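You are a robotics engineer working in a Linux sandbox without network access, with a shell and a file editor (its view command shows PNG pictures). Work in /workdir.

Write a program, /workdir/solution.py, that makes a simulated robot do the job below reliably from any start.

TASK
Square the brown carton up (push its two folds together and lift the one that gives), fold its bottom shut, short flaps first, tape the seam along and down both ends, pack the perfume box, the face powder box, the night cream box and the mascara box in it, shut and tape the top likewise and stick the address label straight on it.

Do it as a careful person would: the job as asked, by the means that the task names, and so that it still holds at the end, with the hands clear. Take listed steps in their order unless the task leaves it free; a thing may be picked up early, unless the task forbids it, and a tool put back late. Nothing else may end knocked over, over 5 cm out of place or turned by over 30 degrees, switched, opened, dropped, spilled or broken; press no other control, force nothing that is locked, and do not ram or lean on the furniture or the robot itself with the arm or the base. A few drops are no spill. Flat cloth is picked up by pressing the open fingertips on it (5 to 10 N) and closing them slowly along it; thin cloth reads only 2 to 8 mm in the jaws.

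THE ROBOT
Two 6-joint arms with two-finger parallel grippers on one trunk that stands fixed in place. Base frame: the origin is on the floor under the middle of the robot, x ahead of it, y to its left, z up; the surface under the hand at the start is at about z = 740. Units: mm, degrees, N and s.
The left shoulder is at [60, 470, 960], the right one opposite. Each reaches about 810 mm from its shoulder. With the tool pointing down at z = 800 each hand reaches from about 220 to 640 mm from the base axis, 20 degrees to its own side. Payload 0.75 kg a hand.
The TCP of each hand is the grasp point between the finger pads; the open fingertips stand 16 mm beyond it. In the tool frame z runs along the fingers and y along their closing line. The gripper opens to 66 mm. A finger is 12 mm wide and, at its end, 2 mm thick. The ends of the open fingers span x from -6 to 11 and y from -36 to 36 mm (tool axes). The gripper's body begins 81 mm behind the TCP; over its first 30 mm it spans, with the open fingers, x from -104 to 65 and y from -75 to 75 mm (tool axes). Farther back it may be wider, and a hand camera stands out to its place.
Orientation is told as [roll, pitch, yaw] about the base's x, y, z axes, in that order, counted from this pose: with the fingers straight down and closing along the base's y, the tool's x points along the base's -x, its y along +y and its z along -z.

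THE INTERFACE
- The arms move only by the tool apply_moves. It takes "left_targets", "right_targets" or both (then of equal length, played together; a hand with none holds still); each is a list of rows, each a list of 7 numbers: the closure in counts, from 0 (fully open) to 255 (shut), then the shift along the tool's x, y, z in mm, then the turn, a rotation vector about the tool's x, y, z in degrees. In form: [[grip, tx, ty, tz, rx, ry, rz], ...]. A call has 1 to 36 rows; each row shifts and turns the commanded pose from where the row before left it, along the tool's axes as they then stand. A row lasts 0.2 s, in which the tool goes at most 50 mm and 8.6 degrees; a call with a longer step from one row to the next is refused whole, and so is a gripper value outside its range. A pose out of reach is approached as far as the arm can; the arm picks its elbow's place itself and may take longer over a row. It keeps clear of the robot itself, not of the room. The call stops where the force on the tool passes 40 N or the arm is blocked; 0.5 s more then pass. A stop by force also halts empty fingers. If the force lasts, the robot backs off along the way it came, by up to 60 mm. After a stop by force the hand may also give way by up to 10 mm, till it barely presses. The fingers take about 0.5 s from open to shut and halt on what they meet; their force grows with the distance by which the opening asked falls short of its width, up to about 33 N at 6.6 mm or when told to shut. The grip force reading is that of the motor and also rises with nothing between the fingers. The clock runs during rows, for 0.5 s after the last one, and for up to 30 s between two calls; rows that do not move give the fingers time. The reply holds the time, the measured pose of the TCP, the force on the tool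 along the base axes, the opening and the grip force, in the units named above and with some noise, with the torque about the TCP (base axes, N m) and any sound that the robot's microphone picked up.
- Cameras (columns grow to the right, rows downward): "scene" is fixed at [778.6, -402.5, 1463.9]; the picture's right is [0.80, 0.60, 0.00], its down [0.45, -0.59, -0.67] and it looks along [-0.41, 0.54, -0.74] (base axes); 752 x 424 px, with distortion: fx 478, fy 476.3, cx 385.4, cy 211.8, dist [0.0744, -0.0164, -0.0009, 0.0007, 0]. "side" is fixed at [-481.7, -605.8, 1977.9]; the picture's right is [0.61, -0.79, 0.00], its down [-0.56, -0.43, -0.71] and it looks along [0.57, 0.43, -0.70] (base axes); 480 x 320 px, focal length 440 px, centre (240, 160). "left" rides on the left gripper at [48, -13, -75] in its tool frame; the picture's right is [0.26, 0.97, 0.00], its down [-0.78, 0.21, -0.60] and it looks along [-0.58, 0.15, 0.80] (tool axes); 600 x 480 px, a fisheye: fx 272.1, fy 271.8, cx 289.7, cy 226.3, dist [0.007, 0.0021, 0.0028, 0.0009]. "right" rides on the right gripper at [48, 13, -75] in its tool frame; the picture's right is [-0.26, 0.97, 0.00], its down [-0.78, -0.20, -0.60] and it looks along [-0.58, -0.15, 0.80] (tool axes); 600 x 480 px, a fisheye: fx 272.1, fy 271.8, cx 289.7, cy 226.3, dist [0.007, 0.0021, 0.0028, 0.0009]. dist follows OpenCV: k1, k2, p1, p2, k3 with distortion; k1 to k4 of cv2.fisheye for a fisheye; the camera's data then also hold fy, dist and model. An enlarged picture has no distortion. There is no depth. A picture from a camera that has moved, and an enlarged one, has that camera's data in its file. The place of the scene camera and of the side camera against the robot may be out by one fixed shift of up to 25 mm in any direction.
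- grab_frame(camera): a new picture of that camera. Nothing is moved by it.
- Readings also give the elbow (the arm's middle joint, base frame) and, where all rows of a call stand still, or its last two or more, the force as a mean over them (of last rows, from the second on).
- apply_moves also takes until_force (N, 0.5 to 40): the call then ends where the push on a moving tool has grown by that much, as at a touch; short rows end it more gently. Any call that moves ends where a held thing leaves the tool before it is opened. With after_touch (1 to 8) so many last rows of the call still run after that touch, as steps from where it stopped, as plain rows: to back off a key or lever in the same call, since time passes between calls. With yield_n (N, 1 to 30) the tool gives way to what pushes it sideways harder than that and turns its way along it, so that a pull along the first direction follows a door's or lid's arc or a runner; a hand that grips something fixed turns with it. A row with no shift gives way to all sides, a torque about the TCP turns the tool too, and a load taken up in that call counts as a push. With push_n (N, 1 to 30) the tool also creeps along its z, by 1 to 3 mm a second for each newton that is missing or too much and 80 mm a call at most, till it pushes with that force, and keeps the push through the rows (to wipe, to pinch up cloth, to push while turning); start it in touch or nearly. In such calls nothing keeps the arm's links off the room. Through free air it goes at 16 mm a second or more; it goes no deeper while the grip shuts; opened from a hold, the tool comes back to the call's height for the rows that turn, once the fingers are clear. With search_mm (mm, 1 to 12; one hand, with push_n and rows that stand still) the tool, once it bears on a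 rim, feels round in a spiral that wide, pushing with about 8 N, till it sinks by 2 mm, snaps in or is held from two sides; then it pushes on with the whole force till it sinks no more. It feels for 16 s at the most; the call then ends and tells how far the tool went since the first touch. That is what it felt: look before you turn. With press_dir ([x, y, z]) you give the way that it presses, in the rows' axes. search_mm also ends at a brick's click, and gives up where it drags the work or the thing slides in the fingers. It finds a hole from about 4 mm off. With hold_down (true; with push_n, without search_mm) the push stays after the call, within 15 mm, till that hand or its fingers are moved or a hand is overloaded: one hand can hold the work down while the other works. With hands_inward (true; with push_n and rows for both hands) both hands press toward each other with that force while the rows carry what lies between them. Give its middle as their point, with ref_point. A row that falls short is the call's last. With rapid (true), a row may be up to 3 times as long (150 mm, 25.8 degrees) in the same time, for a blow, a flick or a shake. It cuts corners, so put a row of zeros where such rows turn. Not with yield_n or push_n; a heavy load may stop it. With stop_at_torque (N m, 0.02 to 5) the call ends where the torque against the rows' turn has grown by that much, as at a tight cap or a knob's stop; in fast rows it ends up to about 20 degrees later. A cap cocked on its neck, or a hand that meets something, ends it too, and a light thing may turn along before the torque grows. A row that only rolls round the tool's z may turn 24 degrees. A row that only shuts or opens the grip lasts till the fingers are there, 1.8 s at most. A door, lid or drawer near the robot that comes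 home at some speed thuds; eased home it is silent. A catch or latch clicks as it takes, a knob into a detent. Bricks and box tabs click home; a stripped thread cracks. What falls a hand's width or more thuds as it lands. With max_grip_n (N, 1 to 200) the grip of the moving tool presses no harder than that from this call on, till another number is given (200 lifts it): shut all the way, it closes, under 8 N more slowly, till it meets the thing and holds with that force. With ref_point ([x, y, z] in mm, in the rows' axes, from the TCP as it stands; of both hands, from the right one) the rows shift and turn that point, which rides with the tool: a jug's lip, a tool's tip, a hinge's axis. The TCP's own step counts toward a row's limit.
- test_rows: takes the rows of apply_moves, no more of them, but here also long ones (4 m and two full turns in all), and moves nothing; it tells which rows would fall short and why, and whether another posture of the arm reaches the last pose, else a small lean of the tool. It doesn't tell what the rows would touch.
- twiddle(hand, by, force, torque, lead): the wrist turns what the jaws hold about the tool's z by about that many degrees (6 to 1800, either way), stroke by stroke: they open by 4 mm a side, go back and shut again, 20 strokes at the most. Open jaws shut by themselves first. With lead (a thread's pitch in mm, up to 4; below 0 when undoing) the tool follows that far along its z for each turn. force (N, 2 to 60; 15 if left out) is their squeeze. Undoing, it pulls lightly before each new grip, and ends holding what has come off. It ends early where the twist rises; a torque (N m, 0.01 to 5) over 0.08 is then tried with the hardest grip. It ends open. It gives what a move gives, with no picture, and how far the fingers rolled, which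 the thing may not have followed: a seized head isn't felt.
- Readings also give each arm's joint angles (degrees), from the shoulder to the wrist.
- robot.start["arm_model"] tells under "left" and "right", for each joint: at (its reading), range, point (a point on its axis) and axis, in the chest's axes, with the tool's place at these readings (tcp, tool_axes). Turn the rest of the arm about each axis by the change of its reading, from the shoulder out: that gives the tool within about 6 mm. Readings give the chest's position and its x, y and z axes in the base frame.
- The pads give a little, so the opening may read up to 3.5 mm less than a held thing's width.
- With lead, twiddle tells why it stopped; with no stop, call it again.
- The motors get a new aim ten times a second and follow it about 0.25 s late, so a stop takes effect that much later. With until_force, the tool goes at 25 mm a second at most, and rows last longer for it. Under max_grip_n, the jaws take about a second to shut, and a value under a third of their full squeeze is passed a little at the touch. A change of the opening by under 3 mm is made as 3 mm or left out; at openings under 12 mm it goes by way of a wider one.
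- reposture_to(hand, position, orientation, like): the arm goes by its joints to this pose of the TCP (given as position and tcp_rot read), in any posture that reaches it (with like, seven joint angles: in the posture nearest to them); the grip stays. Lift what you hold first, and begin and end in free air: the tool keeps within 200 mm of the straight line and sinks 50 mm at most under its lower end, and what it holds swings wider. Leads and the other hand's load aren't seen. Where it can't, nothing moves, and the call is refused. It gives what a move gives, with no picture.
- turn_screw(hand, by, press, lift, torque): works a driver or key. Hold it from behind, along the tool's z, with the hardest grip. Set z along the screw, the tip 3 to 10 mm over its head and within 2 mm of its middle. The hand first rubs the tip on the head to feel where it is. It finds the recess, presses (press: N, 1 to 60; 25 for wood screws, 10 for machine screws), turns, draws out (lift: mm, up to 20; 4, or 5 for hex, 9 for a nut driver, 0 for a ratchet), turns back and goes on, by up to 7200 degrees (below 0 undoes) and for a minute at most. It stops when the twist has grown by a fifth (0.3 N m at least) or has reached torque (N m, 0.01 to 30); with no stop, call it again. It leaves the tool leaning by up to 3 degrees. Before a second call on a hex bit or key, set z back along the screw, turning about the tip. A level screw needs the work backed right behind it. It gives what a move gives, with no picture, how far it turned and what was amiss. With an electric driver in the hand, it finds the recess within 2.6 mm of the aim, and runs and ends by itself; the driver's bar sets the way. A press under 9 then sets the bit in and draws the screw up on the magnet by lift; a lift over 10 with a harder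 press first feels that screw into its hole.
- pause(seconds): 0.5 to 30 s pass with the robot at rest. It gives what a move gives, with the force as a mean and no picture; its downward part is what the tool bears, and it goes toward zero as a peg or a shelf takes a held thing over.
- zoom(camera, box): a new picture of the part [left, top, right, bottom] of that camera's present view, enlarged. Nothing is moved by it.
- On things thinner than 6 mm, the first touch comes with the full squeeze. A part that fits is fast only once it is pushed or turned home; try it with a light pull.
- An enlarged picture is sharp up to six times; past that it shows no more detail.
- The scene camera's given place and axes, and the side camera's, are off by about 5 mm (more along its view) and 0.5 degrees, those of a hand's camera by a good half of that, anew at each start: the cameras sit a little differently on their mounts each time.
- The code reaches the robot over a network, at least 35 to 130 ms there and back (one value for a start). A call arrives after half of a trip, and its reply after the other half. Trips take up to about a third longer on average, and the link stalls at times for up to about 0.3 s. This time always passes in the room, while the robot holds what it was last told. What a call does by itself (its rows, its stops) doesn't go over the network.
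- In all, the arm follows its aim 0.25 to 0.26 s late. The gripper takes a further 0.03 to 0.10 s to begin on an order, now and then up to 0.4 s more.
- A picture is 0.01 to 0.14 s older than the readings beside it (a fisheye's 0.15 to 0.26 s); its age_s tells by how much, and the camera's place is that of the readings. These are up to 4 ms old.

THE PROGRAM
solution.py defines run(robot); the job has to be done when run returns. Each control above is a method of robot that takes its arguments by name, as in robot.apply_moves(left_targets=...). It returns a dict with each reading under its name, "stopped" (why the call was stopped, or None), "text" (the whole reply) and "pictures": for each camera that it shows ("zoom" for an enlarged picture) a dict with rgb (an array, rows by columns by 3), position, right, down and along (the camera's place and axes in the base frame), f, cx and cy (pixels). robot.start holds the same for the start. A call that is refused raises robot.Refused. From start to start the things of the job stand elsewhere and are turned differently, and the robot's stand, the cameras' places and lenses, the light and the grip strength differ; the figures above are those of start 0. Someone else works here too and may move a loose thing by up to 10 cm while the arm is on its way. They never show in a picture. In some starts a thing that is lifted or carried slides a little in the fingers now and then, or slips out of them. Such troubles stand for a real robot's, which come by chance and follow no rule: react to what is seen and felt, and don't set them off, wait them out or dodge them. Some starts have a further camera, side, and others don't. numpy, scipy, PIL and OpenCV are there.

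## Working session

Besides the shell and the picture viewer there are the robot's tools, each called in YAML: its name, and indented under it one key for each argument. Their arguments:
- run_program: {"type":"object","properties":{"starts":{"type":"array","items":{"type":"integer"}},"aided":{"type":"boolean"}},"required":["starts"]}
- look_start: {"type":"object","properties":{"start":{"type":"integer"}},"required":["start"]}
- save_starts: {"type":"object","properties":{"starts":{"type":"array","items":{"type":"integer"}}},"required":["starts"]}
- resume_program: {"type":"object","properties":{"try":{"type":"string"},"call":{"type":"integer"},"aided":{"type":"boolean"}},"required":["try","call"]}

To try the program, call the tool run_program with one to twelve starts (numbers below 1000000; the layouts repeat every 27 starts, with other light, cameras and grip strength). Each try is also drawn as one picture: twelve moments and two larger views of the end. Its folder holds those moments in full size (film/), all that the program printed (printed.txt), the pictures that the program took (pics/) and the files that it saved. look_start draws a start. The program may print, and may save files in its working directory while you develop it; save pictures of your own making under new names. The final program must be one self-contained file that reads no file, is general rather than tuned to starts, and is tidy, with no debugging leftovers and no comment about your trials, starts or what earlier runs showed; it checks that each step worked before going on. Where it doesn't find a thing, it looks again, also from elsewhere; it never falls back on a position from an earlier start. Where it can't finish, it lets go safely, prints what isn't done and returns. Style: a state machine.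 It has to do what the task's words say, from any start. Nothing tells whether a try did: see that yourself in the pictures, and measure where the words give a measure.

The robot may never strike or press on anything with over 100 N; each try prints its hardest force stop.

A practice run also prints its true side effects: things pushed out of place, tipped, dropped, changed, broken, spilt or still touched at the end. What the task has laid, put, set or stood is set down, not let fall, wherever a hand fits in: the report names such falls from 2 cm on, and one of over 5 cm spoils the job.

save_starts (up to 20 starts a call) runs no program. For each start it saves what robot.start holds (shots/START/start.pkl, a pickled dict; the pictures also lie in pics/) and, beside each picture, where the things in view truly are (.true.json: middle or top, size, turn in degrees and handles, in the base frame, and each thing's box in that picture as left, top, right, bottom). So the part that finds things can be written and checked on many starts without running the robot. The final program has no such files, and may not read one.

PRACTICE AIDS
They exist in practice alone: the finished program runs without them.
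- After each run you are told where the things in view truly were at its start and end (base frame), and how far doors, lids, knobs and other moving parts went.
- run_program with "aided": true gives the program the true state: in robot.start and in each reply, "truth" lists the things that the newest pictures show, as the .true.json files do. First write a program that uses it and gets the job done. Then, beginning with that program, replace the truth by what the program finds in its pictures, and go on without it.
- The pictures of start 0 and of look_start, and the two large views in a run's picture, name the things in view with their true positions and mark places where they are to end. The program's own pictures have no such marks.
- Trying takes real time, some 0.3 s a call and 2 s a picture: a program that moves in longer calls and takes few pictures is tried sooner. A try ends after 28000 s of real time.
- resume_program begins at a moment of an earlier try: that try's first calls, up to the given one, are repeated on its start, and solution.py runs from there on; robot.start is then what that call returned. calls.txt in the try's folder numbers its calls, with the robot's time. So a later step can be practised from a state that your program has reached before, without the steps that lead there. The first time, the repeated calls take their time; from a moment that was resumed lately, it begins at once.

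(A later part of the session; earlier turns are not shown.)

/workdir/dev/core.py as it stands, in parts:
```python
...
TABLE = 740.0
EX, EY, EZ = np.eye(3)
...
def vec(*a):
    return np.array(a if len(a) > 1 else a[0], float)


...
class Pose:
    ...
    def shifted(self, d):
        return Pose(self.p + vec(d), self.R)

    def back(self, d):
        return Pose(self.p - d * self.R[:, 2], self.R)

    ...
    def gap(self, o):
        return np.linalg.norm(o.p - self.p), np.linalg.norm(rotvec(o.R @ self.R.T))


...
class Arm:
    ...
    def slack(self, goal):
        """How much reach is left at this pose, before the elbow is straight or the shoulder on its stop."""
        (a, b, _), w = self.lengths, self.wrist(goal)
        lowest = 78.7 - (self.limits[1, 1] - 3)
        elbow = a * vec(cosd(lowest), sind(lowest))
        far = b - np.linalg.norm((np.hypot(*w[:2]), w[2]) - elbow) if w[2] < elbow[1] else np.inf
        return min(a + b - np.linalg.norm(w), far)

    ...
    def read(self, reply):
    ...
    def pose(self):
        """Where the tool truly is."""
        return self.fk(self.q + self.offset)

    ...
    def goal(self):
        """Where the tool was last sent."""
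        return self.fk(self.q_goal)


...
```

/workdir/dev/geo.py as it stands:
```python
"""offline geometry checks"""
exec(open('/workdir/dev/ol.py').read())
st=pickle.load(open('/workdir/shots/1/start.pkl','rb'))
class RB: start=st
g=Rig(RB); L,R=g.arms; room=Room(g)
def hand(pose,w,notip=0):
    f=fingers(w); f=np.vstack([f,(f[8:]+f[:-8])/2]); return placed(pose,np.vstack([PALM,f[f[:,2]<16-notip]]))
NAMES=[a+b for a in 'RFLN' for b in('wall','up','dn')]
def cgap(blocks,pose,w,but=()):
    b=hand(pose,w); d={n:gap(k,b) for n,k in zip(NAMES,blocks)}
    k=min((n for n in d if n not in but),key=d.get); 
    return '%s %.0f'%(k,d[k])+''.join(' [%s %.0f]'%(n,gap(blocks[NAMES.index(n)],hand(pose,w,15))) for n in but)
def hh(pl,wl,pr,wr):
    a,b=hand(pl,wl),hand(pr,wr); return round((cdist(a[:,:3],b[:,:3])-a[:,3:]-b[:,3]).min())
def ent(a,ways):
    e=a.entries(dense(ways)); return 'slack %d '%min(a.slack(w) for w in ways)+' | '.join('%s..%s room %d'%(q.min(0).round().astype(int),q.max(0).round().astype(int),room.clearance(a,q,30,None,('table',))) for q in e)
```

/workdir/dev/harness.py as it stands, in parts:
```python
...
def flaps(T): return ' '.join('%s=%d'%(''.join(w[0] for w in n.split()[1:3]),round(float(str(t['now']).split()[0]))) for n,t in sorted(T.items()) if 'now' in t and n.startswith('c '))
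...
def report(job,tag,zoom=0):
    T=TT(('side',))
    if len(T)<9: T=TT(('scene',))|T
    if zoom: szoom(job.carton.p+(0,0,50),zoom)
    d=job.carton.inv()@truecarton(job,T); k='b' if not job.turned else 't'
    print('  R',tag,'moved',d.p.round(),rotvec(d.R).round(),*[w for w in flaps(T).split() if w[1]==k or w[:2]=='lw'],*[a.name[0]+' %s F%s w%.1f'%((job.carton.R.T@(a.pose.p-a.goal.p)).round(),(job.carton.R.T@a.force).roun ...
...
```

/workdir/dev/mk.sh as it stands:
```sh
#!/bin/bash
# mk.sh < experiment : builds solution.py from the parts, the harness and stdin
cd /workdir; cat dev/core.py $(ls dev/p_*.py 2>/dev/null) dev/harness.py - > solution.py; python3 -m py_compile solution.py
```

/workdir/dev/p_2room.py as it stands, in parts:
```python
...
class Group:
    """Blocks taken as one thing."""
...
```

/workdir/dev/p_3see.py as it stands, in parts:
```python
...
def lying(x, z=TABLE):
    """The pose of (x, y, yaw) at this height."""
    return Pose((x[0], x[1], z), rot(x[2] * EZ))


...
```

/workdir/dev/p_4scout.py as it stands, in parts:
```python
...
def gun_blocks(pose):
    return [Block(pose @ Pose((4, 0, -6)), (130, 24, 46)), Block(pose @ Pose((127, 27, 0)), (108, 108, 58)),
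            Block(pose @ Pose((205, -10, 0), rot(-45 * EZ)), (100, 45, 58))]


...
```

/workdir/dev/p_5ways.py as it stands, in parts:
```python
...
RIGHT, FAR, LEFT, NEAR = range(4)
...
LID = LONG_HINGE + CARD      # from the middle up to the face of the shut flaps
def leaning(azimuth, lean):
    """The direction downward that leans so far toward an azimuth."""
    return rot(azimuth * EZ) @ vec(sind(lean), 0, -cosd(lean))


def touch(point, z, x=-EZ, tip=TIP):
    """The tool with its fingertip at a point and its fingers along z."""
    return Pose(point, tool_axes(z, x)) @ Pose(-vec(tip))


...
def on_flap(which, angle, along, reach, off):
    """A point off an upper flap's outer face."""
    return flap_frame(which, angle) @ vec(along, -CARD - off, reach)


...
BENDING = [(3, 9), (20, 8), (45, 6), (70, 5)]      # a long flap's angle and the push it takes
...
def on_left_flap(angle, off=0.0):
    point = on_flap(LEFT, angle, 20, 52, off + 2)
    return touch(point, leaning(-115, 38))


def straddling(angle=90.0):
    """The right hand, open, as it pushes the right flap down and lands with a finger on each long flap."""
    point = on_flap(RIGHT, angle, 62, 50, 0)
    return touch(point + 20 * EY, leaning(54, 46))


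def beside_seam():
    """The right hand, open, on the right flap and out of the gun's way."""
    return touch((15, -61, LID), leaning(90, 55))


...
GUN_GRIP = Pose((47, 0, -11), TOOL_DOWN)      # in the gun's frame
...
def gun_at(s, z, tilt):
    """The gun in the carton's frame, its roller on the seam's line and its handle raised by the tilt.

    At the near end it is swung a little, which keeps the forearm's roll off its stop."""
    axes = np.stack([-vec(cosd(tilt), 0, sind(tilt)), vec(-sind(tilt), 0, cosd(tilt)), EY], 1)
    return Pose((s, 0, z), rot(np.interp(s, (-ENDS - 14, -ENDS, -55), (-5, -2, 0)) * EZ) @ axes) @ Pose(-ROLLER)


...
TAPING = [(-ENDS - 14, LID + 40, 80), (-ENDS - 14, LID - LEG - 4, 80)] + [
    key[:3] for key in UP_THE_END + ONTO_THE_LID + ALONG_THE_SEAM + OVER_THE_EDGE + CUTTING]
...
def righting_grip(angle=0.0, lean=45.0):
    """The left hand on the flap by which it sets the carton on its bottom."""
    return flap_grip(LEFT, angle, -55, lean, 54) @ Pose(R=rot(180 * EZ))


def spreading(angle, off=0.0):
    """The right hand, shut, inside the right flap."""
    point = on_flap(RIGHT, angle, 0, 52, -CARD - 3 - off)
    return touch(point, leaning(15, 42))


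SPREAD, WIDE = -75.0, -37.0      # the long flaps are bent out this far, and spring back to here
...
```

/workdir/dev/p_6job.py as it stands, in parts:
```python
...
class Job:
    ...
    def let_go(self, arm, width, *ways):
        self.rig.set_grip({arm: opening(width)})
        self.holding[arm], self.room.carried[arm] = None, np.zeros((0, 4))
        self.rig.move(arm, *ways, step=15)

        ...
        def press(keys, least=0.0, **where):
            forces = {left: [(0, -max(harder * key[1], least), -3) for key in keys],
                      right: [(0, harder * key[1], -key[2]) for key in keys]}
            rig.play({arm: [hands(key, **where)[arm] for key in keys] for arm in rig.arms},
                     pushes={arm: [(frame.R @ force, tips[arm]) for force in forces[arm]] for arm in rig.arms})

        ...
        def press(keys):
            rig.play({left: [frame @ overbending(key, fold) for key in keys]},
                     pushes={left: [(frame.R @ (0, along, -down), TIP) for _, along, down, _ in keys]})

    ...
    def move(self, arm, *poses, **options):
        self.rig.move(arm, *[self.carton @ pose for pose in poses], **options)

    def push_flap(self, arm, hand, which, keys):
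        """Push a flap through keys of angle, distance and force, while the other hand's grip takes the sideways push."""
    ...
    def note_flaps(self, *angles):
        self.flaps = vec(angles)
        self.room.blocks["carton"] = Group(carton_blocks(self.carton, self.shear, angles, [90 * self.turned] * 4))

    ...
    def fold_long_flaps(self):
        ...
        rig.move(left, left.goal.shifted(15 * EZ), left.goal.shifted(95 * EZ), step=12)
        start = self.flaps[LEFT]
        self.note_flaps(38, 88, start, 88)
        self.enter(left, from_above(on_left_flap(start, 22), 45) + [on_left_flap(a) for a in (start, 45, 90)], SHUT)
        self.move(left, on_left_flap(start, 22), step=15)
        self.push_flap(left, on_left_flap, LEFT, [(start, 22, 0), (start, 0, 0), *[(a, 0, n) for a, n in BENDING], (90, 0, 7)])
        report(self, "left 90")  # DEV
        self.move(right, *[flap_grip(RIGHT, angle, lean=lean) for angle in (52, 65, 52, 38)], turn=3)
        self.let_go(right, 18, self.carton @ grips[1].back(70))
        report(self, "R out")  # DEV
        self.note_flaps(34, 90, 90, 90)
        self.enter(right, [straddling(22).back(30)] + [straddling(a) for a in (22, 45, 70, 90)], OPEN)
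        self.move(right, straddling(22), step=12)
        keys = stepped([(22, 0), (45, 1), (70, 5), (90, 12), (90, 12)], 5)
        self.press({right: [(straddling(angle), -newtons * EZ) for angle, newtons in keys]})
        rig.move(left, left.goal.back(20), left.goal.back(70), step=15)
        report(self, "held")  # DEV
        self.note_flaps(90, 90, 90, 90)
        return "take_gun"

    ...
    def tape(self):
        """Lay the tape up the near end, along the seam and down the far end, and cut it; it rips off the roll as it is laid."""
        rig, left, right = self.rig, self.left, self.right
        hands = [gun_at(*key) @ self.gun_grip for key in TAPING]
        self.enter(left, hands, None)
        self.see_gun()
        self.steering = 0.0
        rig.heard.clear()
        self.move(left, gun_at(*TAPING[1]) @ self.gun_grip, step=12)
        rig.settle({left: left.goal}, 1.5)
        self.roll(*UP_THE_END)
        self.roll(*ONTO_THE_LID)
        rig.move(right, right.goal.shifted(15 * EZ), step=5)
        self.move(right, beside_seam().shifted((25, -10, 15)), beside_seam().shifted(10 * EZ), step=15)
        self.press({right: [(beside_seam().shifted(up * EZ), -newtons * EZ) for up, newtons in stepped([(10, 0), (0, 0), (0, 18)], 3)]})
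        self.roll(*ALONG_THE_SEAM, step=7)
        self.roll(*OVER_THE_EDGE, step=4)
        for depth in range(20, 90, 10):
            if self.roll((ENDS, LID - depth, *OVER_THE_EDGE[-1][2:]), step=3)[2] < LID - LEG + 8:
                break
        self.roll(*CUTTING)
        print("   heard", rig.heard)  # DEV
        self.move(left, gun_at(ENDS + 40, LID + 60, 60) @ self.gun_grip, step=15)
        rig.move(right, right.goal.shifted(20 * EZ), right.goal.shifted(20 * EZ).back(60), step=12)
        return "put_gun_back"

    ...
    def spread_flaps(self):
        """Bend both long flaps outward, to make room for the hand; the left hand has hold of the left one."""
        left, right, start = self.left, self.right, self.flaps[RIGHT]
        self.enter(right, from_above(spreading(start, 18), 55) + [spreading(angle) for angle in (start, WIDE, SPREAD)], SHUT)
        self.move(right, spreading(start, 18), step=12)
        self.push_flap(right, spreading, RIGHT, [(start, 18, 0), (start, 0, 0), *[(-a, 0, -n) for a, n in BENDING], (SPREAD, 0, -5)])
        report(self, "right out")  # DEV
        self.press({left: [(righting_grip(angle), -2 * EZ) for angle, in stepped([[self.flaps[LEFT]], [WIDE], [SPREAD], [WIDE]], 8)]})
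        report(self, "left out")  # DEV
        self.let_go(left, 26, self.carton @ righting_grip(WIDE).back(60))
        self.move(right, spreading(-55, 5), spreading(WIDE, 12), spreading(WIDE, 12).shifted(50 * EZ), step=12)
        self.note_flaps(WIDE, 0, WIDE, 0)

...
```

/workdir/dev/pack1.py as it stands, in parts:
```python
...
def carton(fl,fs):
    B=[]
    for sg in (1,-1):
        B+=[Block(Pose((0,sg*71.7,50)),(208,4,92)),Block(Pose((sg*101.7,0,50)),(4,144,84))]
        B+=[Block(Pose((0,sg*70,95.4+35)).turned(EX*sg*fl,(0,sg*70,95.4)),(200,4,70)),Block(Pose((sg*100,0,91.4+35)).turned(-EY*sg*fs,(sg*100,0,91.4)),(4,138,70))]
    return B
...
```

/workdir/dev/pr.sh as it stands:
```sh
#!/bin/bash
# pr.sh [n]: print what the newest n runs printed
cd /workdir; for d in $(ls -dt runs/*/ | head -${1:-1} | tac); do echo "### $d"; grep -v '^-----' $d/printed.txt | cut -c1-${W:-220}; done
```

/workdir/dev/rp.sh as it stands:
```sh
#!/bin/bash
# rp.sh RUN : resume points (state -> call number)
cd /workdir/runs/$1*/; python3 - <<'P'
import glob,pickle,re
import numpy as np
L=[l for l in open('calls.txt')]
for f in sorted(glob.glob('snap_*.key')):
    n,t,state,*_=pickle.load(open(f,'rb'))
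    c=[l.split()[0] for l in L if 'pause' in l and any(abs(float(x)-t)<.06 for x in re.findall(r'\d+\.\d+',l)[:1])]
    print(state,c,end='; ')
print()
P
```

View /workdir/v/a.png

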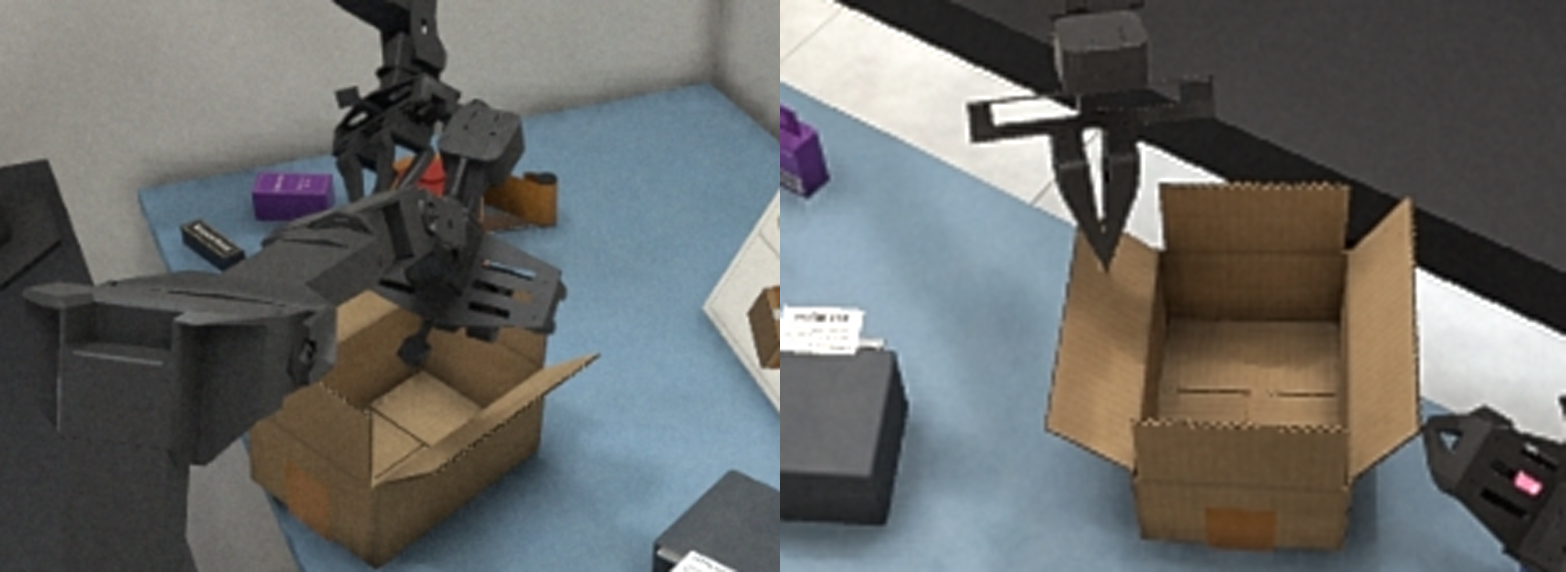

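```bash
cd /workdir; python3 - <<'E'
p='dev/p_6job.py'; s=open(p).read()
a=s.index("        self.push_flap(right, spreading, RIGHT"); b=s.index("        self.note_flaps(WIDE, 0, WIDE, 0)")
s=s[:a]+'''        self.push_flap(right, spreading, RIGHT, [(start, 18, 0), (start, 0, 0), *[(-a, 0, -n) for a, n in BENDING[:-1]], (SPREAD, 0, -3)])
        report(self, "right out")  # DEV
        self.press({left: [(righting_grip(angle), -2 * EZ) for angle in np.linspace(self.flaps[LEFT], SPREAD - 10, 18)]})
        report(self, "left out")  # DEV
        easing = np.linspace(0, 1, 10)
        self.press({left: [(righting_grip(angle), 0 * EZ) for angle in SPREAD + easing * (WIDE - SPREAD)],
                    right: [(spreading(SPREAD + t * (WIDE - SPREAD), 12 * t), 0 * EZ) for t in easing]})
        self.move(right, spreading(WIDE, 12).shifted(50 * EZ), step=12)
        self.let_go(left, 30, self.carton @ righting_grip(WIDE).back(70))
'''+s[b:]
open(p,'w').write(s)
E
(echo "END='crease_flaps'"; cat dev/std.txt) | dev/mk.sh; dev/rp.sh 101
```

```text
set_upright ['579']; pack ['618']; 
```

resume_program:
  try: "101_start6"
  call: 579
  aided: true

```text
start 6: the program ran to its end; ended at 1303 s after 163 calls; force stops 0; side effects: none; picture: runs/102_start6/film.png
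truly, at the start (base frame, mm): brown carton middle [414.0, 111.0, 742.0], turned -11.0 degrees; perfume box middle [448.0, 323.0, 757.0], turned 32.0 degrees; brown carton inside top [406.0, 72.0, 813.0], turned -11.0 degrees; face powder box middle [319.0, -188.0, 752.0], turned -19.0 degrees; night cream box middle [650.0, 291.0, 758.0], turned -28.0 degrees; mascara box middle [366.0, -92.0, 751.0], turned 139.0 degrees; address label middle [512.0, -186.0, 815.0], turned -61.0 degrees; brown carton left top flap middle [400.0, 193.0, 748.0], turned to 0.0 degrees (shut 90.0, open 0.0); brown carton front top flap middle [430.0, 191.0, 742.0], turned to 0.0 degrees (shut 90.0, open 0.0); brown carton left wall middle [385.0, 117.0, 748.0], turned to 2.0 degrees (shut 90.0, open 0.0); brown carton left bottom flap middle [369.0, 41.0, 748.0], turned to 0.0 degrees (shut 90.0, open 0.0); brown carton front bottom flap middle [398.0, 31.0, 742.0], turned to 0.0 degrees (shut 90.0, open 0.0); brown carton back top flap middle [567.0, 163.0, 751.0], turned to 0.0 degrees (shut 90.0, open 0.0); brown carton back wall middle [551.0, 83.0, 751.0], turned to 178.0 degrees (shut 90.0, open 0.0); brown carton back bottom flap middle [535.0, 4.0, 751.0], turned to 0.0 degrees (shut 90.0, open 0.0); red tape gun middle [507.0, 484.0, 769.0], turned 6.0 degrees
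truly, at the end (base frame, mm): brown carton middle [352.0, 151.0, 787.0], turned 28.0 degrees; perfume box middle [360.0, 74.0, 764.0], turned 118.0 degrees; night cream box middle [427.0, 110.0, 789.0], turned 28.0 degrees; mascara box middle [361.0, 74.0, 792.0], turned -63.0 degrees; address label middle [512.0, -187.0, 815.0], turned -61.0 degrees; brown carton left top flap middle [296.0, 40.0, 865.0], turned to 0.9 degrees (shut 90.0, open 0.0); brown carton front top flap middle [342.0, 171.0, 861.0], turned to -38.9 degrees (shut 90.0, open 0.0); brown carton back top flap middle [430.0, 2.0, 859.0], turned to -43.2 degrees (shut 90.0, open 0.0); brown carton right top flap middle [475.0, 135.0, 865.0], turned to 0.1 degrees (shut 90.0, open 0.0); brown carton back wall middle [419.0, 23.0, 787.0], turned to 89.6 degrees (shut 90.0, open 0.0); brown carton left wall middle [296.0, 39.0, 787.0], turned to 90.4 degrees (shut 90.0, open 0.0); brown carton right wall middle [476.0, 135.0, 787.0], turned to 90.4 degrees (shut 90.0, open 0.0); brown carton left bottom flap middle [327.0, 56.0, 746.0], turned to 89.8 degrees (shut 90.0, open 0.0); brown carton back bottom flap middle [402.0, 55.0, 742.0], turned to 90.1 degrees (shut 90.0, open 0.0); brown carton front bottom flap middle [369.0, 119.0, 742.0], turned to 90.1 degrees (shut 90.0, open 0.0); brown carton right bottom flap middle [444.0, 118.0, 746.0], turned to 89.8 degrees (shut 90.0, open 0.0)
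truly, parts that move: brown carton left top flap turns from 90 (shut) to 0 (open) degrees: 0 at the start, 0 to 0.9 on the way, 0.9 at the end; brown carton front top flap turns from 90 (shut) to 0 (open) degrees: 0 at the start, -85.5 to 0.2 on the way, -38.9 at the end; brown carton left wall turns from 90 (shut) to 0 (open) degrees: 2 at the start, 2 to 90.4 on the way, 90.4 at the end; brown carton left bottom flap turns from 90 (shut) to 0 (open) degrees: 0 at the start, 0 to 89.9 on the way, 89.8 at the end; brown carton front bottom flap turns from 90 (shut) to 0 (open) degrees: 0 at the start, 0 to 90.3 on the way, 90.1 at the end; brown carton back top flap turns from 90 (shut) to 0 (open) degrees: 0 at the start, -78.3 to 0.1 on the way, -43.2 at the end; brown carton back wall turns from 90 (shut) to 0 (open) degrees: 178 at the start, 89.6 to 178 on the way, 89.6 at the end; brown carton back bottom flap turns from 90 (shut) to 0 (open) degrees: 0 at the start, 0 to 90.3 on the way, 90.1 at the end
141.  -0.  25. -76.] 32
   box mascara box [0.7 1.9 0.6] 0.95
   enter left 0 [52. 30. 67.  0. 82. 80.] [52. 40. 79.  0. 61. 80.] 126
  T  [385.  87. 787.] hd 27.9 up 1.00 bb=90 bt=-43 bw=90 fb=90 ft=-39 lb=90 lt=1 lw=90 rt=0 rw=90
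== pack (call 737, 1301 s)
  T  [385.  87. 787.] hd 27.9 up 1.00 bb=90 bt=-43 bw=90 fb=90 ft=-39 lb=90 lt=1 lw=90 rt=0 rw=90
== end at crease_flaps (call 740, 1302 s)
------------------------------------------------------------------------------------------------------------------------------------------------------------------------------------------------------------------------------------------------------------------------------------------------------------------------------------------------------------------------------------------------------------------------------------------------------------------------------------------------------------------------------------------------------------------------------------------------------------------------------------------------------------------------------------------------------------------------------------------------------------------------------------------------------------------------------------------------------------------------------------------------------------------------------------------------------------------------------------------------------------------------------------------------------------------------------------------------------------------------------------------------------------------------------------------------------------------------------------------------------------------------------------------------------------------------------------------------------------------------------------------------------------------------------------------------------------------------------------------------------------------------------------------------------------------------------------------------------------------------------------------------------------------------------------------------------------------------------------------------------------------------------------------------------------------------------------------------------------------------------------------------------------------------------------------------------------------------------------------------------------------------------------------------------------------------------------------------------------------------------------------------------------------------------------
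```

```bash
cd /workdir; W=190 dev/pr.sh
```

```text
### runs/102_start6/
restored (np.float64(0.7280377760619281), '/workdir/runs/101_start6/snap_577.key', 577, 1016.7)
== set_upright (call 577, 1017 s)
   carton [402.4   3.1  -2.8  89.3   1.3   2.7  -0.1  -0.7] 0.9 [0.4 0.3 0.3 0.5 0.6 5.5 0.7 1.4]
  true-seen [-844.   -22.7  401.7] [ 2.2 90.   2.2] 
   enter left 0 [ 80.  15. 107. -53.  59. 106.] [26. 40. 73. 35. 96. 48.] 70
   flap 2.3
   flap 2.3
  R upright moved [-4.  0.  2.] [-1.  1. -1.] bt=0 ft=0 lt=1 lw=90 rt=0 l [-2. -0.  2.] F[ 2. -4.  8.] w2.3
   enter right 0 [ 60.  30.  77. -20.  34.  30.] [ 52.  31.  94. -25.  15.  31.] 105
  R right out moved [-2. -2. -0.] [-0. -0.  0.] bt=-72 ft=-2 lt=1 lw=90 rt=0 l [-3. -0.  2.] F[-0. -4.  4.] w2.3 r [-3.  9.  1.] F[1. 2. 7.] w0.0
  R left out moved [-1. -3. -0.] [-0.  0. -0.] bt=-78 ft=-86 lt=1 lw=90 rt=0 l [-1. -0.  1.] F[-4.  3.  5.] w2.3 r [-1.  3. -3.] F[1. 1. 6.] w0.0
  T  [386.  87. 787.] hd 28.0 up 1.00 bb=90 bt=-43 bw=90 ft=-39 lt=1 lw=90 rb=90 rt=0 rw=90
== pack (call 617, 1096 s)
   carton [384.2  84.5  28.1  89.8 -44.6   0.2 -39.9   0.8] 0.89 [0.4 0.3 0.2 0.3 0.9 0.6 0.5 1.3]
  true-seen [2.4 2.2 1.4] [-1.4  1.  -0.5] ft=-39 rt=0
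   enter left 0 [-14.  15. 110.  -0.  55. -38.] [-14.  27. 113.  -0.  40. -38.] 45
   box perfume box [-1.9  0.8 -0.4] 0.93
   enter left 0 [52. 30. 67.  0. 83. 80.] [52. 43. 80.  0. 58. 80.] 120
  T  [385.  87. 787.] hd 27.9 up 1.00 bb=90 bt=-43 bw=90 fb=90 ft=-39 lb=90 lt=1 lw=90 rt=0 rw=90
== pack (call 654, 1171 s)
   enter left 0 [ 45.   6. 127. -19.  49. 105.] [ 41.  20. 130. -27.  32. 111.] 47
   box face powder box [ -8.   -6.1 -14.4] 0.4
   search face powder box [308.4 308.7  29.7] 0.9757281553398058
   enter left 0 [ 46.  -0. 135. -20.  43.  90.] [ 42.  17. 137. -32.  25. 101.] 41
   box face powder box [-0.2 -0.3 -0.1] 0.96
   enter left 0 [ 50.  31.  67. -14.  79.  81.] [ 50.  44.  79. -17.  56.  87.] 156
  T  [386.  87. 787.] hd 28.0 up 1.00 bb=90 bt=-43 bw=90 fb=90 ft=-39 lt=1 lw=90 rb=90 rt=0 rw=90
== pack (call 693, 1232 s)
   enter left 0 [ 27.   3. 130. -17.  39.  61.] [ 24.  19. 130. -26.  23.  69.] 32
   box night cream box [ 1.2 -1.9 -0. ] 0.96
   enter left 0 [ 50.  31.  66. -14.  80.  80.] [ 50.  41.  78. -16.  59.  86.] 161
  T  [386.  87. 787.] hd 28.0 up 1.00 bb=90 bt=-43 bw=90 fb=90 ft=-39 lt=1 lw=90 rb=90 rt=0 rw=90
== pack (call 715, 1264 s)
   enter left 0 [ -5.  -4. 138.  -0.  46. -76.] [ -5.  14. 141.  -0.  25. -76.] 32
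   box mascara box [0.7 1.9 0.6] 0.95
   enter left 0 [52. 30. 67.  0. 82. 80.] [52. 40. 79.  0. 61. 80.] 126
  T  [385.  87. 787.] hd 27.9 up 1.00 bb=90 bt=-43 bw=90 fb=90 ft=-39 lb=90 lt=1 lw=90 rt=0 rw=90
== pack (call 737, 1301 s)
  T  [385.  87. 787.] hd 27.9 up 1.00 bb=90 bt=-43 bw=90 fb=90 ft=-39 lb=90 lt=1 lw=90 rt=0 rw=90
== end at crease_flaps (call 740, 1302 s)
```

```bash
cd /workdir; (echo "END='take_gun'"; cat dev/std.txt) | dev/mk.sh
```

```text
(no output)
```

resume_program:
  try: "102_start6"
  call: 740
  aided: true

```text
start 6: the program ran to its end; ended at 1506 s after 107 calls; force stops 0; side effects: pc carton back top is still touched; pc carton front top is still touched; picture: runs/103_start6/film.png
truly, at the start (base frame, mm): brown carton middle [414.0, 111.0, 742.0], turned -11.0 degrees; perfume box middle [448.0, 323.0, 757.0], turned 32.0 degrees; brown carton inside top [406.0, 72.0, 813.0], turned -11.0 degrees; face powder box middle [319.0, -188.0, 752.0], turned -19.0 degrees; night cream box middle [650.0, 291.0, 758.0], turned -28.0 degrees; mascara box middle [366.0, -92.0, 751.0], turned 139.0 degrees; address label middle [512.0, -186.0, 815.0], turned -61.0 degrees; brown carton left top flap middle [400.0, 193.0, 748.0], turned to 0.0 degrees (shut 90.0, open 0.0); brown carton front top flap middle [430.0, 191.0, 742.0], turned to 0.0 degrees (shut 90.0, open 0.0); brown carton left wall middle [385.0, 117.0, 748.0], turned to 2.0 degrees (shut 90.0, open 0.0); brown carton left bottom flap middle [369.0, 41.0, 748.0], turned to 0.0 degrees (shut 90.0, open 0.0); brown carton front bottom flap middle [398.0, 31.0, 742.0], turned to 0.0 degrees (shut 90.0, open 0.0); brown carton back top flap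 middle [567.0, 163.0, 751.0], turned to 0.0 degrees (shut 90.0, open 0.0); brown carton back wall middle [551.0, 83.0, 751.0], turned to 178.0 degrees (shut 90.0, open 0.0); brown carton back bottom flap middle [535.0, 4.0, 751.0], turned to 0.0 degrees (shut 90.0, open 0.0); red tape gun middle [507.0, 484.0, 769.0], turned 6.0 degrees
truly, at the end (base frame, mm): brown carton middle [341.0, 153.0, 787.0], turned 28.0 degrees; perfume box middle [348.0, 77.0, 764.0], turned 118.0 degrees; brown carton inside top [375.0, 90.0, 748.0], turned 28.0 degrees; face powder box middle [417.0, 111.0, 759.0], turned 118.0 degrees; night cream box middle [415.0, 113.0, 789.0], turned 28.0 degrees; mascara box middle [350.0, 78.0, 792.0], turned -64.0 degrees; address label middle [512.0, -187.0, 815.0], turned -61.0 degrees; brown carton right top flap middle [433.0, 121.0, 829.0], turned to 89.7 degrees (shut 90.0, open 0.0); brown carton right wall middle [464.0, 137.0, 787.0], turned to 90.3 degrees (shut 90.0, open 0.0); brown carton back top flap middle [391.0, 57.0, 839.0], turned to 80.1 degrees (shut 90.0, open 0.0); brown carton front top flap middle [358.0, 122.0, 833.0], turned to 90.0 degrees (shut 90.0, open 0.0); brown carton back wall middle [408.0, 26.0, 787.0], turned to 89.7 degrees (shut 90.0, open 0.0); brown carton left top flap middle [316.0, 58.0, 829.0], turned to 89.7 degrees (shut 90.0, open 0.0); brown carton left wall middle [284.0, 42.0, 787.0], turned to 90.3 degrees (shut 90.0, open 0.0); label feeder middle [567.0, -156.0, 777.0], turned -61.0 degrees; carton leaflet middle [806.0, 6.0, 873.0], turned -95.0 degrees
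truly, parts that move: brown carton left top flap turns from 90 (shut) to 0 (open) degrees: 0 at the start, 0 to 90 on the way, 89.7 at the end; brown carton front top flap turns from 90 (shut) to 0 (open) degrees: 0 at the start, -85.5 to 90.3 on the way, 90 at the end; brown carton left wall turns from 90 (shut) to 0 (open) degrees: 2 at the start, 2 to 90.4 on the way, 90.3 at the end; brown carton left bottom flap turns from 90 (shut) to 0 (open) degrees: 0 at the start, 0 to 89.8 on the way, 89.7 at the end; brown carton front bottom flap turns from 90 (shut) to 0 (open) degrees: 0 at the start, 0 to 90.2 on the way, 90 at the end; brown carton back top flap turns from 90 (shut) to 0 (open) degrees: 0 at the start, -78.3 to 80.1 on the way, 80.1 at the end; brown carton back wall turns from 90 (shut) to 0 (open) degrees: 178 at the start, 89.6 to 178 on the way, 89.7 at the end; brown carton back bottom flap turns from 90 (shut) to 0 (open) degrees: 0 at the start, 0 to 90.2 on the way, 90.1 at the end
0.0 r [-3. -1. -8.] F[ 3.  5. -3.] w18.4
   enter right 0 [ 46.  42.  65.  40.  40. -59.] [ 51.  55.  54.  39.  36. -55.] 131
  R held moved [-9.  8. -0.] [ 0. -0.  0.] bt=80 ft=90 lt=90 lw=90 rt=90 l [ 0.  0. -2.] F[ 2. -4. -3.] w0.0 r [1. 4. 2.] F[ 1.  1. 14.] w66.1
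  T  [374.  90. 787.] hd 27.8 up 1.00 bt=80 bw=90 fb=90 ft=90 lt=90 lw=90 rb=90 rt=90 rw=90
== end at take_gun (call 845, 1506 s)
------------------------------------------------------------------------------------------------------------------------------------------------------------------------------------------------------------------------------------------------------------------------------------------------------------------------------------------------------------------------------------------------------------------------------------------------------------------------------------------------------------------------------------------------------------------------------------------------------------------------------------------------------------------------------------------------------------------------------------------------------------------------------------------------------------------------------------------------------------------------------------------------------------------------------------------------------------------------------------------------------------------------------------------------------------------------------------------------------------------------------------------------------------------------------------------------------------------------------------------------------------------------------------------------------------------------------------------------------------------------------------------------------------------------------------------------------------------------------------------------------------------------------------------------------------------------------------------------------------------------------------------------------------------------------------------------------------------------------------------------------------------------------------------------------------------------------------------------------------------------------------------------------------------------------------------------------------------------------------------------------------------------------------------------------------------------------------------------------------------------------------------------------------------------------------
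```

```bash
cd /workdir; W=190 dev/pr.sh
```

```text
### runs/103_start6/
restored (np.float64(0.27332091068743347), '/workdir/runs/102_start6/snap_738.key', 738, 1302.5)
== crease_flaps (call 738, 1302 s)
   carton [384.   84.   28.1  89.8 -44.4   0.1 -40.1   1. ] 0.89 [0.4 0.3 0.2 0.3 0.9 0.6 0.5 1.3]
  true-seen [2.7 2.5 1.4] [-1.4  1.  -0.5] ft=-39 rt=0
   enter left 0 [61. 20. 87.  1. 60. -2.] [ 52.  22.  86.  18.  63. -15.] 101
   flap 2.3
  R creased moved [ 2.  1. -0.] [ 0.  0. -1.] bt=-43 ft=-39 lt=14 lw=90 rt=0 l [-1. -0. -1.] F[-0. -7.  1.] w2.3
   enter left 0 [ 37.  28.  74.   6.  66. -27.] [ 45.  23.  83. -11.  57. -14.] 168
   flap 2.3
  R creased moved [ 2. -1. -0.] [ 0. -0. -1.] bt=-43 ft=-39 lt=12 rt=14 l [-2. -1.  1.] F[-2.  7.  2.] w2.3
  T  [388.  90. 787.] hd 27.1 up 1.00 bb=90 bt=-43 bw=90 fb=90 ft=-39 lt=12 rb=90 rt=11 rw=90
== fold_short_flaps (call 775, 1362 s)
   carton [385.9  87.1  27.5  90.  -44.5  12.1 -39.8  11.8] 0.89 [0.4 0.3 0.2 0.3 0.9 0.5 0.5 1. ]
  true-seen [3.1 2.  1.4] [-1.4  1.  -0.3] ft=-39 rt=11
   enter left 0 [ 39.  27.  75.   3.  71. 155.] [ 47.  30.  91.   3.  51. 162.] 146
   enter right 0 [ 81.  24.  92. -59.  46.  90.] [ 75.  42.  85. -69.  37. 100.] 27
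  R short moved [ 3.  2. -0.] [ 0.  0. -0.] ft=-39 lt=88 lw=90 rt=88 l [4. 1. 2.] F[2. 1. 0.] w66.1 r [ 2. -1.  2.] F[ 3.  4. -1.] w0.0
  R slid moved [ 3.  2. -0.] [ 0.  0. -0.] bt=-43 ft=-39 lt=88 lw=90 rt=89 l [4. 0. 1.] F[ 4. -7.  2.] w65.9 r [ 2. -1.  2.] F[ 4.  3. -1.] w0.0
  R R off moved [ 3.  2. -0.] [ 0. -0. -0.] bt=-43 ft=-39 lt=87 lw=90 rt=89 l [4. 0. 1.] F[ 3. -6.  2.] w65.9 r [ 0. -1. -1.] F[ 4.  6. -2.] w0.0
  T  [388.  90. 787.] hd 27.3 up 1.00 bt=-43 bw=90 fb=90 ft=-39 lt=87 lw=90 rb=90 rt=89 rw=90
== fold_long_flaps (call 809, 1424 s)
   enter right 0 [ 58.  18. 135.  12. -42.  43.] [  81.   54.   76.   94.  -75. -120.] 21
   flap 2.3
  R right 38 moved [ 2.  3. -0.] [ 0. -0. -0.] bt=36 ft=-39 lt=87 lw=90 rt=88 l [2. 1. 2.] F[ 2. -3.  3.] w65.7 r [-1. -2. -2.] F[-5. -4.  0.] w2.3
   enter left 0 [ 32.  -1. 130.  52.  40. -93.] [ 40.  21. 112.  57.  33. -94.] 93
  R left 90 moved [-2. 12. -0.] [ 0. -0.  0.] bt=36 ft=90 lt=90 lw=90 rt=90 l [ 5.  4. -1.] F[ 0.  9. 10.] w0.0 r [-4.  7. -2.] F[-2. -1.  0.] w2.3
  R R out moved [-3. 10. -0.] [0. 0. 0.] bt=20 ft=90 lt=90 lw=90 rt=90 l [ 4.  2. -1.] F[1. 4. 7.] w0.0 r [-3. -1. -8.] F[ 3.  5. -3.] w18.4
   enter right 0 [ 46.  42.  65.  40.  40. -59.] [ 51.  55.  54.  39.  36. -55.] 131
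  R held moved [-9.  8. -0.] [ 0. -0.  0.] bt=80 ft=90 lt=90 lw=90 rt=90 l [ 0.  0. -2.] F[ 2. -4. -3.] w0.0 r [1. 4. 2.] F[ 1.  1. 14.] w66.1
  T  [374.  90. 787.] hd 27.8 up 1.00 bt=80 bw=90 fb=90 ft=90 lt=90 lw=90 rb=90 rt=90 rw=90
== end at take_gun (call 845, 1506 s)
```

```bash
cd /workdir; cat > /tmp/t6.py <<'E'
exec(open('/workdir/dev/geo.py').read())
def strad(s,az=54,lean=46,angle=90): return touch(on_flap(RIGHT, angle, s, 50, 0)+20*EY, leaning(az,lean))
for s in (62,50,40,30):
  for az,lean in ((54,46),(54,55),(62,50)):
    b=hand(strad(s,az,lean),66); out=[]
    for key in TAPING[:10]:
        G=gun_at(*key); lh=hand(G@GUN_GRIP,20)
        out.append((round(gap(Group(gun_blocks(G)),b)),round((cdist(lh[:,:3],b[:,:3])-lh[:,3:]-b[:,3]).min())))
    print(s,az,lean,out[-5:],'L flap',hh(on_left_flap(90),0,strad(s,az,lean),66),hh(on_left_flap(90),0,strad(s,az,lean,22).back(30),66), [round(R.slack(lying(x,TABLE+z)@strad(s,az,lean))) for x in ((375,120,24),(395,105,28)) for z in (116,47)])
print([[round(R.slack(lying(x,TABLE+z)@p)) for x in ((375,120,24),(395,105,28)) for z in (116,47)] for p in (beside_seam(),beside_seam().shifted((25,-10,15)))])
for d in ((0,0,0),(25,-10,15),(15,-10,15),(0,-10,15),(0,0,15)):
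    b=hand(beside_seam().shifted(d),66); print(d,[round(gap(Group(gun_blocks(gun_at(*key))),b)) for key in TAPING[9:]])
E
python3 /tmp/t6.py
```

```text
62 54 46 [(50, 87), (44, 99), (31, 89), (31, 86), (21, 78)] L flap 12 53 [20, 21, 13, 14]
62 54 55 [(45, 98), (34, 105), (21, 91), (20, 86), (10, 75)] L flap 14 61 [44, 36, 36, 28]
62 62 50 [(56, 100), (46, 105), (33, 95), (32, 92), (24, 86)] L flap 19 66 [20, 17, 10, 7]
50 54 46 [(39, 81), (34, 91), (22, 81), (21, 78), (10, 69)] L flap 8 58 [31, 31, 24, 24]
50 54 55 [(35, 93), (24, 95), (11, 80), (11, 75), (1, 64)] L flap 10 61 [54, 46, 47, 39]
50 62 50 [(47, 94), (35, 97), (24, 88), (24, 86), (16, 75)] L flap 14 65 [31, 28, 22, 19]
40 54 46 [(30, 77), (26, 84), (13, 75), (12, 71), (3, 60)] L flap 5 59 [39, 39, 33, 34]
40 54 55 [(27, 85), (15, 86), (3, 71), (2, 66), (0, 56)] L flap 7 62 [63, 55, 56, 48]
40 62 50 [(39, 90), (28, 91), (17, 81), (17, 77), (10, 65)] L flap 10 66 [40, 37, 31, 28]
30 54 46 [(22, 74), (18, 78), (5, 67), (5, 62), (-5, 51)] L flap 5 61 [48, 48, 42, 43]
30 54 55 [(19, 76), (7, 77), (-1, 62), (-1, 58), (-3, 48)] L flap 4 64 [72, 63, 65, 57]
30 62 50 [(31, 85), (20, 86), (13, 72), (12, 67), (5, 56)] L flap 5 68 [48, 45, 40, 37]
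[[31, 23, 9, 2], [8, 5, -15, -18]]
(0, 0, 0) [46, 35, 35, 36, 35, 36, 42, 43, 58, 61, 59, 74, 59, 49, 63]
(25, -10, 15) [71, 54, 45, 45, 45, 45, 45, 46, 52, 56, 55, 67, 50, 46, 57]
(15, -10, 15) [64, 49, 45, 45, 45, 45, 47, 48, 57, 62, 61, 74, 56, 48, 60]
(0, -10, 15) [54, 46, 45, 46, 45, 46, 53, 54, 67, 72, 71, 85, 64, 51, 64]
(0, 0, 15) [47, 36, 35, 36, 35, 36, 45, 46, 60, 66, 65, 80, 57, 43, 56]
```

```bash
cd /workdir; cat > /tmp/t7.py <<'E'
exec(open('/workdir/dev/geo.py').read())
for s,az,lean in ((15,90,55),(0,90,55),(15,80,55),(15,90,62),(10,84,58),(0,82,60),(15,75,60)):
    p=touch((s,-61,LID),leaning(az,lean)); b=hand(p,66)
    print(s,az,lean,[round(R.slack(lying(x,TABLE+z)@p.shifted(15*EZ))) for x in ((375,120,24),(395,105,28)) for z in (116,47)],[round(gap(Group(gun_blocks(gun_at(*key))),b)) for key in TAPING[9:]],round((b[:,2]-b[:,3]).min()),[(p@vec(4,y,16)).round() for y in (-34,34)])
E
python3 /tmp/t7.py; dev/rp.sh 103
```

```text
15 90 55 [29, 26, 7, 4] [46, 35, 35, 36, 35, 36, 42, 43, 58, 61, 59, 74, 59, 49, 63] 48 [array([ 49., -61.,  50.]), array([-19., -61.,  50.])]
0 90 55 [43, 40, 22, 19] [38, 35, 35, 35, 35, 41, 52, 53, 70, 73, 71, 86, 70, 55, 69] 48 [array([ 34., -61.,  50.]), array([-34., -61.,  50.])]
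15 80 55 [56, 53, 36, 33] [41, 29, 29, 33, 41, 42, 48, 49, 63, 66, 64, 79, 64, 54, 70] 48 [array([ 48., -67.,  50.]), array([-18., -55.,  50.])]
15 90 62 [36, 25, 13, 3] [47, 37, 37, 37, 37, 37, 43, 44, 58, 62, 60, 74, 60, 50, 67] 35 [array([ 49., -61.,  50.]), array([-19., -61.,  50.])]
10 84 58 [54, 48, 33, 27] [40, 32, 32, 38, 39, 41, 49, 50, 65, 68, 66, 81, 66, 56, 71] 42 [array([ 44., -65.,  50.]), array([-24., -57.,  50.])]
0 82 60 [72, 63, 51, 42] [34, 31, 31, 41, 41, 47, 57, 58, 74, 76, 75, 90, 76, 61, 78] 39 [array([ 34., -66.,  50.]), array([-34., -56.,  50.])]
15 75 60 [77, 68, 57, 48] [40, 27, 26, 31, 45, 47, 52, 53, 66, 69, 68, 82, 68, 59, 76] 39 [array([ 48., -70.,  50.]), array([-18., -52.,  50.])]
fold_short_flaps ['775']; fold_long_flaps ['809']; take_gun ['845']; 
```

```bash
cd /workdir; python3 - <<'E'
p='dev/p_5ways.py'; s=open(p).read()
s=s.replace('''    point = on_flap(RIGHT, angle, 62, 50, 0)
    return touch(point + 20 * EY, leaning(54, 46))''','''    point = on_flap(RIGHT, angle, 50, 52, 0)
    return touch(point + 18 * EY, leaning(58, 48))''')
s=s.replace("touch((15, -61, LID), leaning(90, 55))","touch((10, -59, LID), leaning(84, 58))")
open(p,'w').write(s)
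p='dev/p_6job.py'; s=open(p).read()
s=s.replace("beside_seam().shifted((25, -10, 15))","beside_seam().shifted(15 * EZ)")
s=s.replace('''        self.let_go(right, 18, self.carton @ grips[1].back(70))
''','''        self.carton = self.carton.shifted((right.pose.p - right.goal.p) * (1, 1, 0))
        self.let_go(right, 18, right.goal.back(70))
''')
s=s.replace("(70, 5), (90, 12), (90, 12)]","(70, 6), (90, 14), (90, 14)]")
open(p,'w').write(s)
E
(echo "END='stick_label'"; cat dev/std.txt) | dev/mk.sh
```

```text
(no output)
```

resume_program:
  try: "103_start6"
  call: 809
  aided: true

```text
start 6: the program ran to its end; ended at 1665 s after 166 calls; force stops 0; side effects: pc gun is still touched; picture: runs/104_start6/film.png
truly, at the start (base frame, mm): brown carton middle [414.0, 111.0, 742.0], turned -11.0 degrees; perfume box middle [448.0, 323.0, 757.0], turned 32.0 degrees; brown carton inside top [406.0, 72.0, 813.0], turned -11.0 degrees; face powder box middle [319.0, -188.0, 752.0], turned -19.0 degrees; night cream box middle [650.0, 291.0, 758.0], turned -28.0 degrees; mascara box middle [366.0, -92.0, 751.0], turned 139.0 degrees; address label middle [512.0, -186.0, 815.0], turned -61.0 degrees; brown carton left top flap middle [400.0, 193.0, 748.0], turned to 0.0 degrees (shut 90.0, open 0.0); brown carton front top flap middle [430.0, 191.0, 742.0], turned to 0.0 degrees (shut 90.0, open 0.0); brown carton left wall middle [385.0, 117.0, 748.0], turned to 2.0 degrees (shut 90.0, open 0.0); brown carton left bottom flap middle [369.0, 41.0, 748.0], turned to 0.0 degrees (shut 90.0, open 0.0); brown carton front bottom flap middle [398.0, 31.0, 742.0], turned to 0.0 degrees (shut 90.0, open 0.0); brown carton back top flap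 middle [567.0, 163.0, 751.0], turned to 0.0 degrees (shut 90.0, open 0.0); brown carton back wall middle [551.0, 83.0, 751.0], turned to 178.0 degrees (shut 90.0, open 0.0); brown carton back bottom flap middle [535.0, 4.0, 751.0], turned to 0.0 degrees (shut 90.0, open 0.0); red tape gun middle [507.0, 484.0, 769.0], turned 6.0 degrees
truly, at the end (base frame, mm): brown carton middle [349.0, 158.0, 787.0], turned 28.0 degrees; address label middle [512.0, -187.0, 815.0], turned -61.0 degrees; red tape gun middle [669.0, 291.0, 1037.0], turned -96.0 degrees; brown carton back top flap middle [398.0, 62.0, 833.0], turned to 90.3 degrees (shut 90.0, open 0.0); brown carton back wall middle [415.0, 30.0, 787.0], turned to 89.8 degrees (shut 90.0, open 0.0); brown carton right top flap middle [440.0, 125.0, 829.0], turned to 89.9 degrees (shut 90.0, open 0.0); brown carton left top flap middle [323.0, 63.0, 829.0], turned to 89.9 degrees (shut 90.0, open 0.0); brown carton front top flap middle [365.0, 126.0, 833.0], turned to 90.3 degrees (shut 90.0, open 0.0); label feeder middle [567.0, -156.0, 777.0], turned -61.0 degrees; brown carton back bottom flap middle [398.0, 62.0, 742.0], turned to 90.0 degrees (shut 90.0, open 0.0); brown carton right wall middle [472.0, 141.0, 787.0], turned to 90.2 degrees (shut 90.0, open 0.0); brown carton left wall middle [292.0, 47.0, 787.0], turned to 90.2 degrees (shut 90.0, open 0.0); pink sponge pack middle [455.0, -360.0, 785.0], turned -90.0 degrees; carton leaflet middle [806.0, 6.0, 873.0], turned -95.0 degrees; purple sponge pack middle [355.0, -360.0, 785.0], turned -90.0 degrees; orange sponge pack middle [555.0, -360.0, 785.0], turned -90.0 degrees
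truly, parts that move: brown carton left top flap turns from 90 (shut) to 0 (open) degrees: 0 at the start, 0 to 90 on the way, 89.9 at the end; brown carton front top flap turns from 90 (shut) to 0 (open) degrees: 0 at the start, -38.9 to 90.3 on the way, 90.3 at the end; brown carton left wall turns from 90 (shut) to 0 (open) degrees: 2 at the start, 2 to 90.4 on the way, 90.2 at the end; brown carton left bottom flap turns from 90 (shut) to 0 (open) degrees: 0 at the start, 0 to 89.8 on the way, 89.7 at the end; brown carton front bottom flap turns from 90 (shut) to 0 (open) degrees: 0 at the start, 0 to 90.1 on the way, 90 at the end; brown carton back top flap turns from 90 (shut) to 0 (open) degrees: 0 at the start, -45.1 to 90.3 on the way, 90.3 at the end; brown carton back wall turns from 90 (shut) to 0 (open) degrees: 178 at the start, 89.6 to 178 on the way, 89.8 at the end; brown carton back bottom flap turns from 90 (shut) to 0 (open) degrees: 0 at the start, 0 to 90.1 on the way, 90 at the end
way there; nothing moved [ 10.2  23.6  92.1 -56.  -12.8 -32.5] [-4.  29.4 85.3  9.  33.9 33.9]
travel left it found no way there; nothing moved [ 10.3  23.6  92.4 -54.2 -12.9 -34.9] [  4.3  21.3 101.8 -35.7   4.7  -8.6]
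put_gun_back: it found no way there; nothing moved
  T  [382.  94. 787.] hd 27.5 up 1.00 bb=90 bt=90 bw=90 ft=90 lt=90 lw=90 rt=90 rw=90
== end at put_gun_back (call 973, 1665 s)
------------------------------------------------------------------------------------------------------------------------------------------------------------------------------------------------------------------------------------------------------------------------------------------------------------------------------------------------------------------------------------------------------------------------------------------------------------------------------------------------------------------------------------------------------------------------------------------------------------------------------------------------------------------------------------------------------------------------------------------------------------------------------------------------------------------------------------------------------------------------------------------------------------------------------------------------------------------------------------------------------------------------------------------------------------------------------------------------------------------------------------------------------------------------------------------------------------------------------------------------------------------------------------------------------------------------------------------------------------------------------------------------------------------------------------------------------------------------------------------------------------------------------------------------------------------------------------------------------------------------------------------------------------------------------------------------------------------------------------------------------------------------------------------------------------------------------------------------------------------------------------------------------------------------------------------------------------------------------------------------------------------------------------------------------------------------------------------------------------------------------------------------------------------------------------
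```

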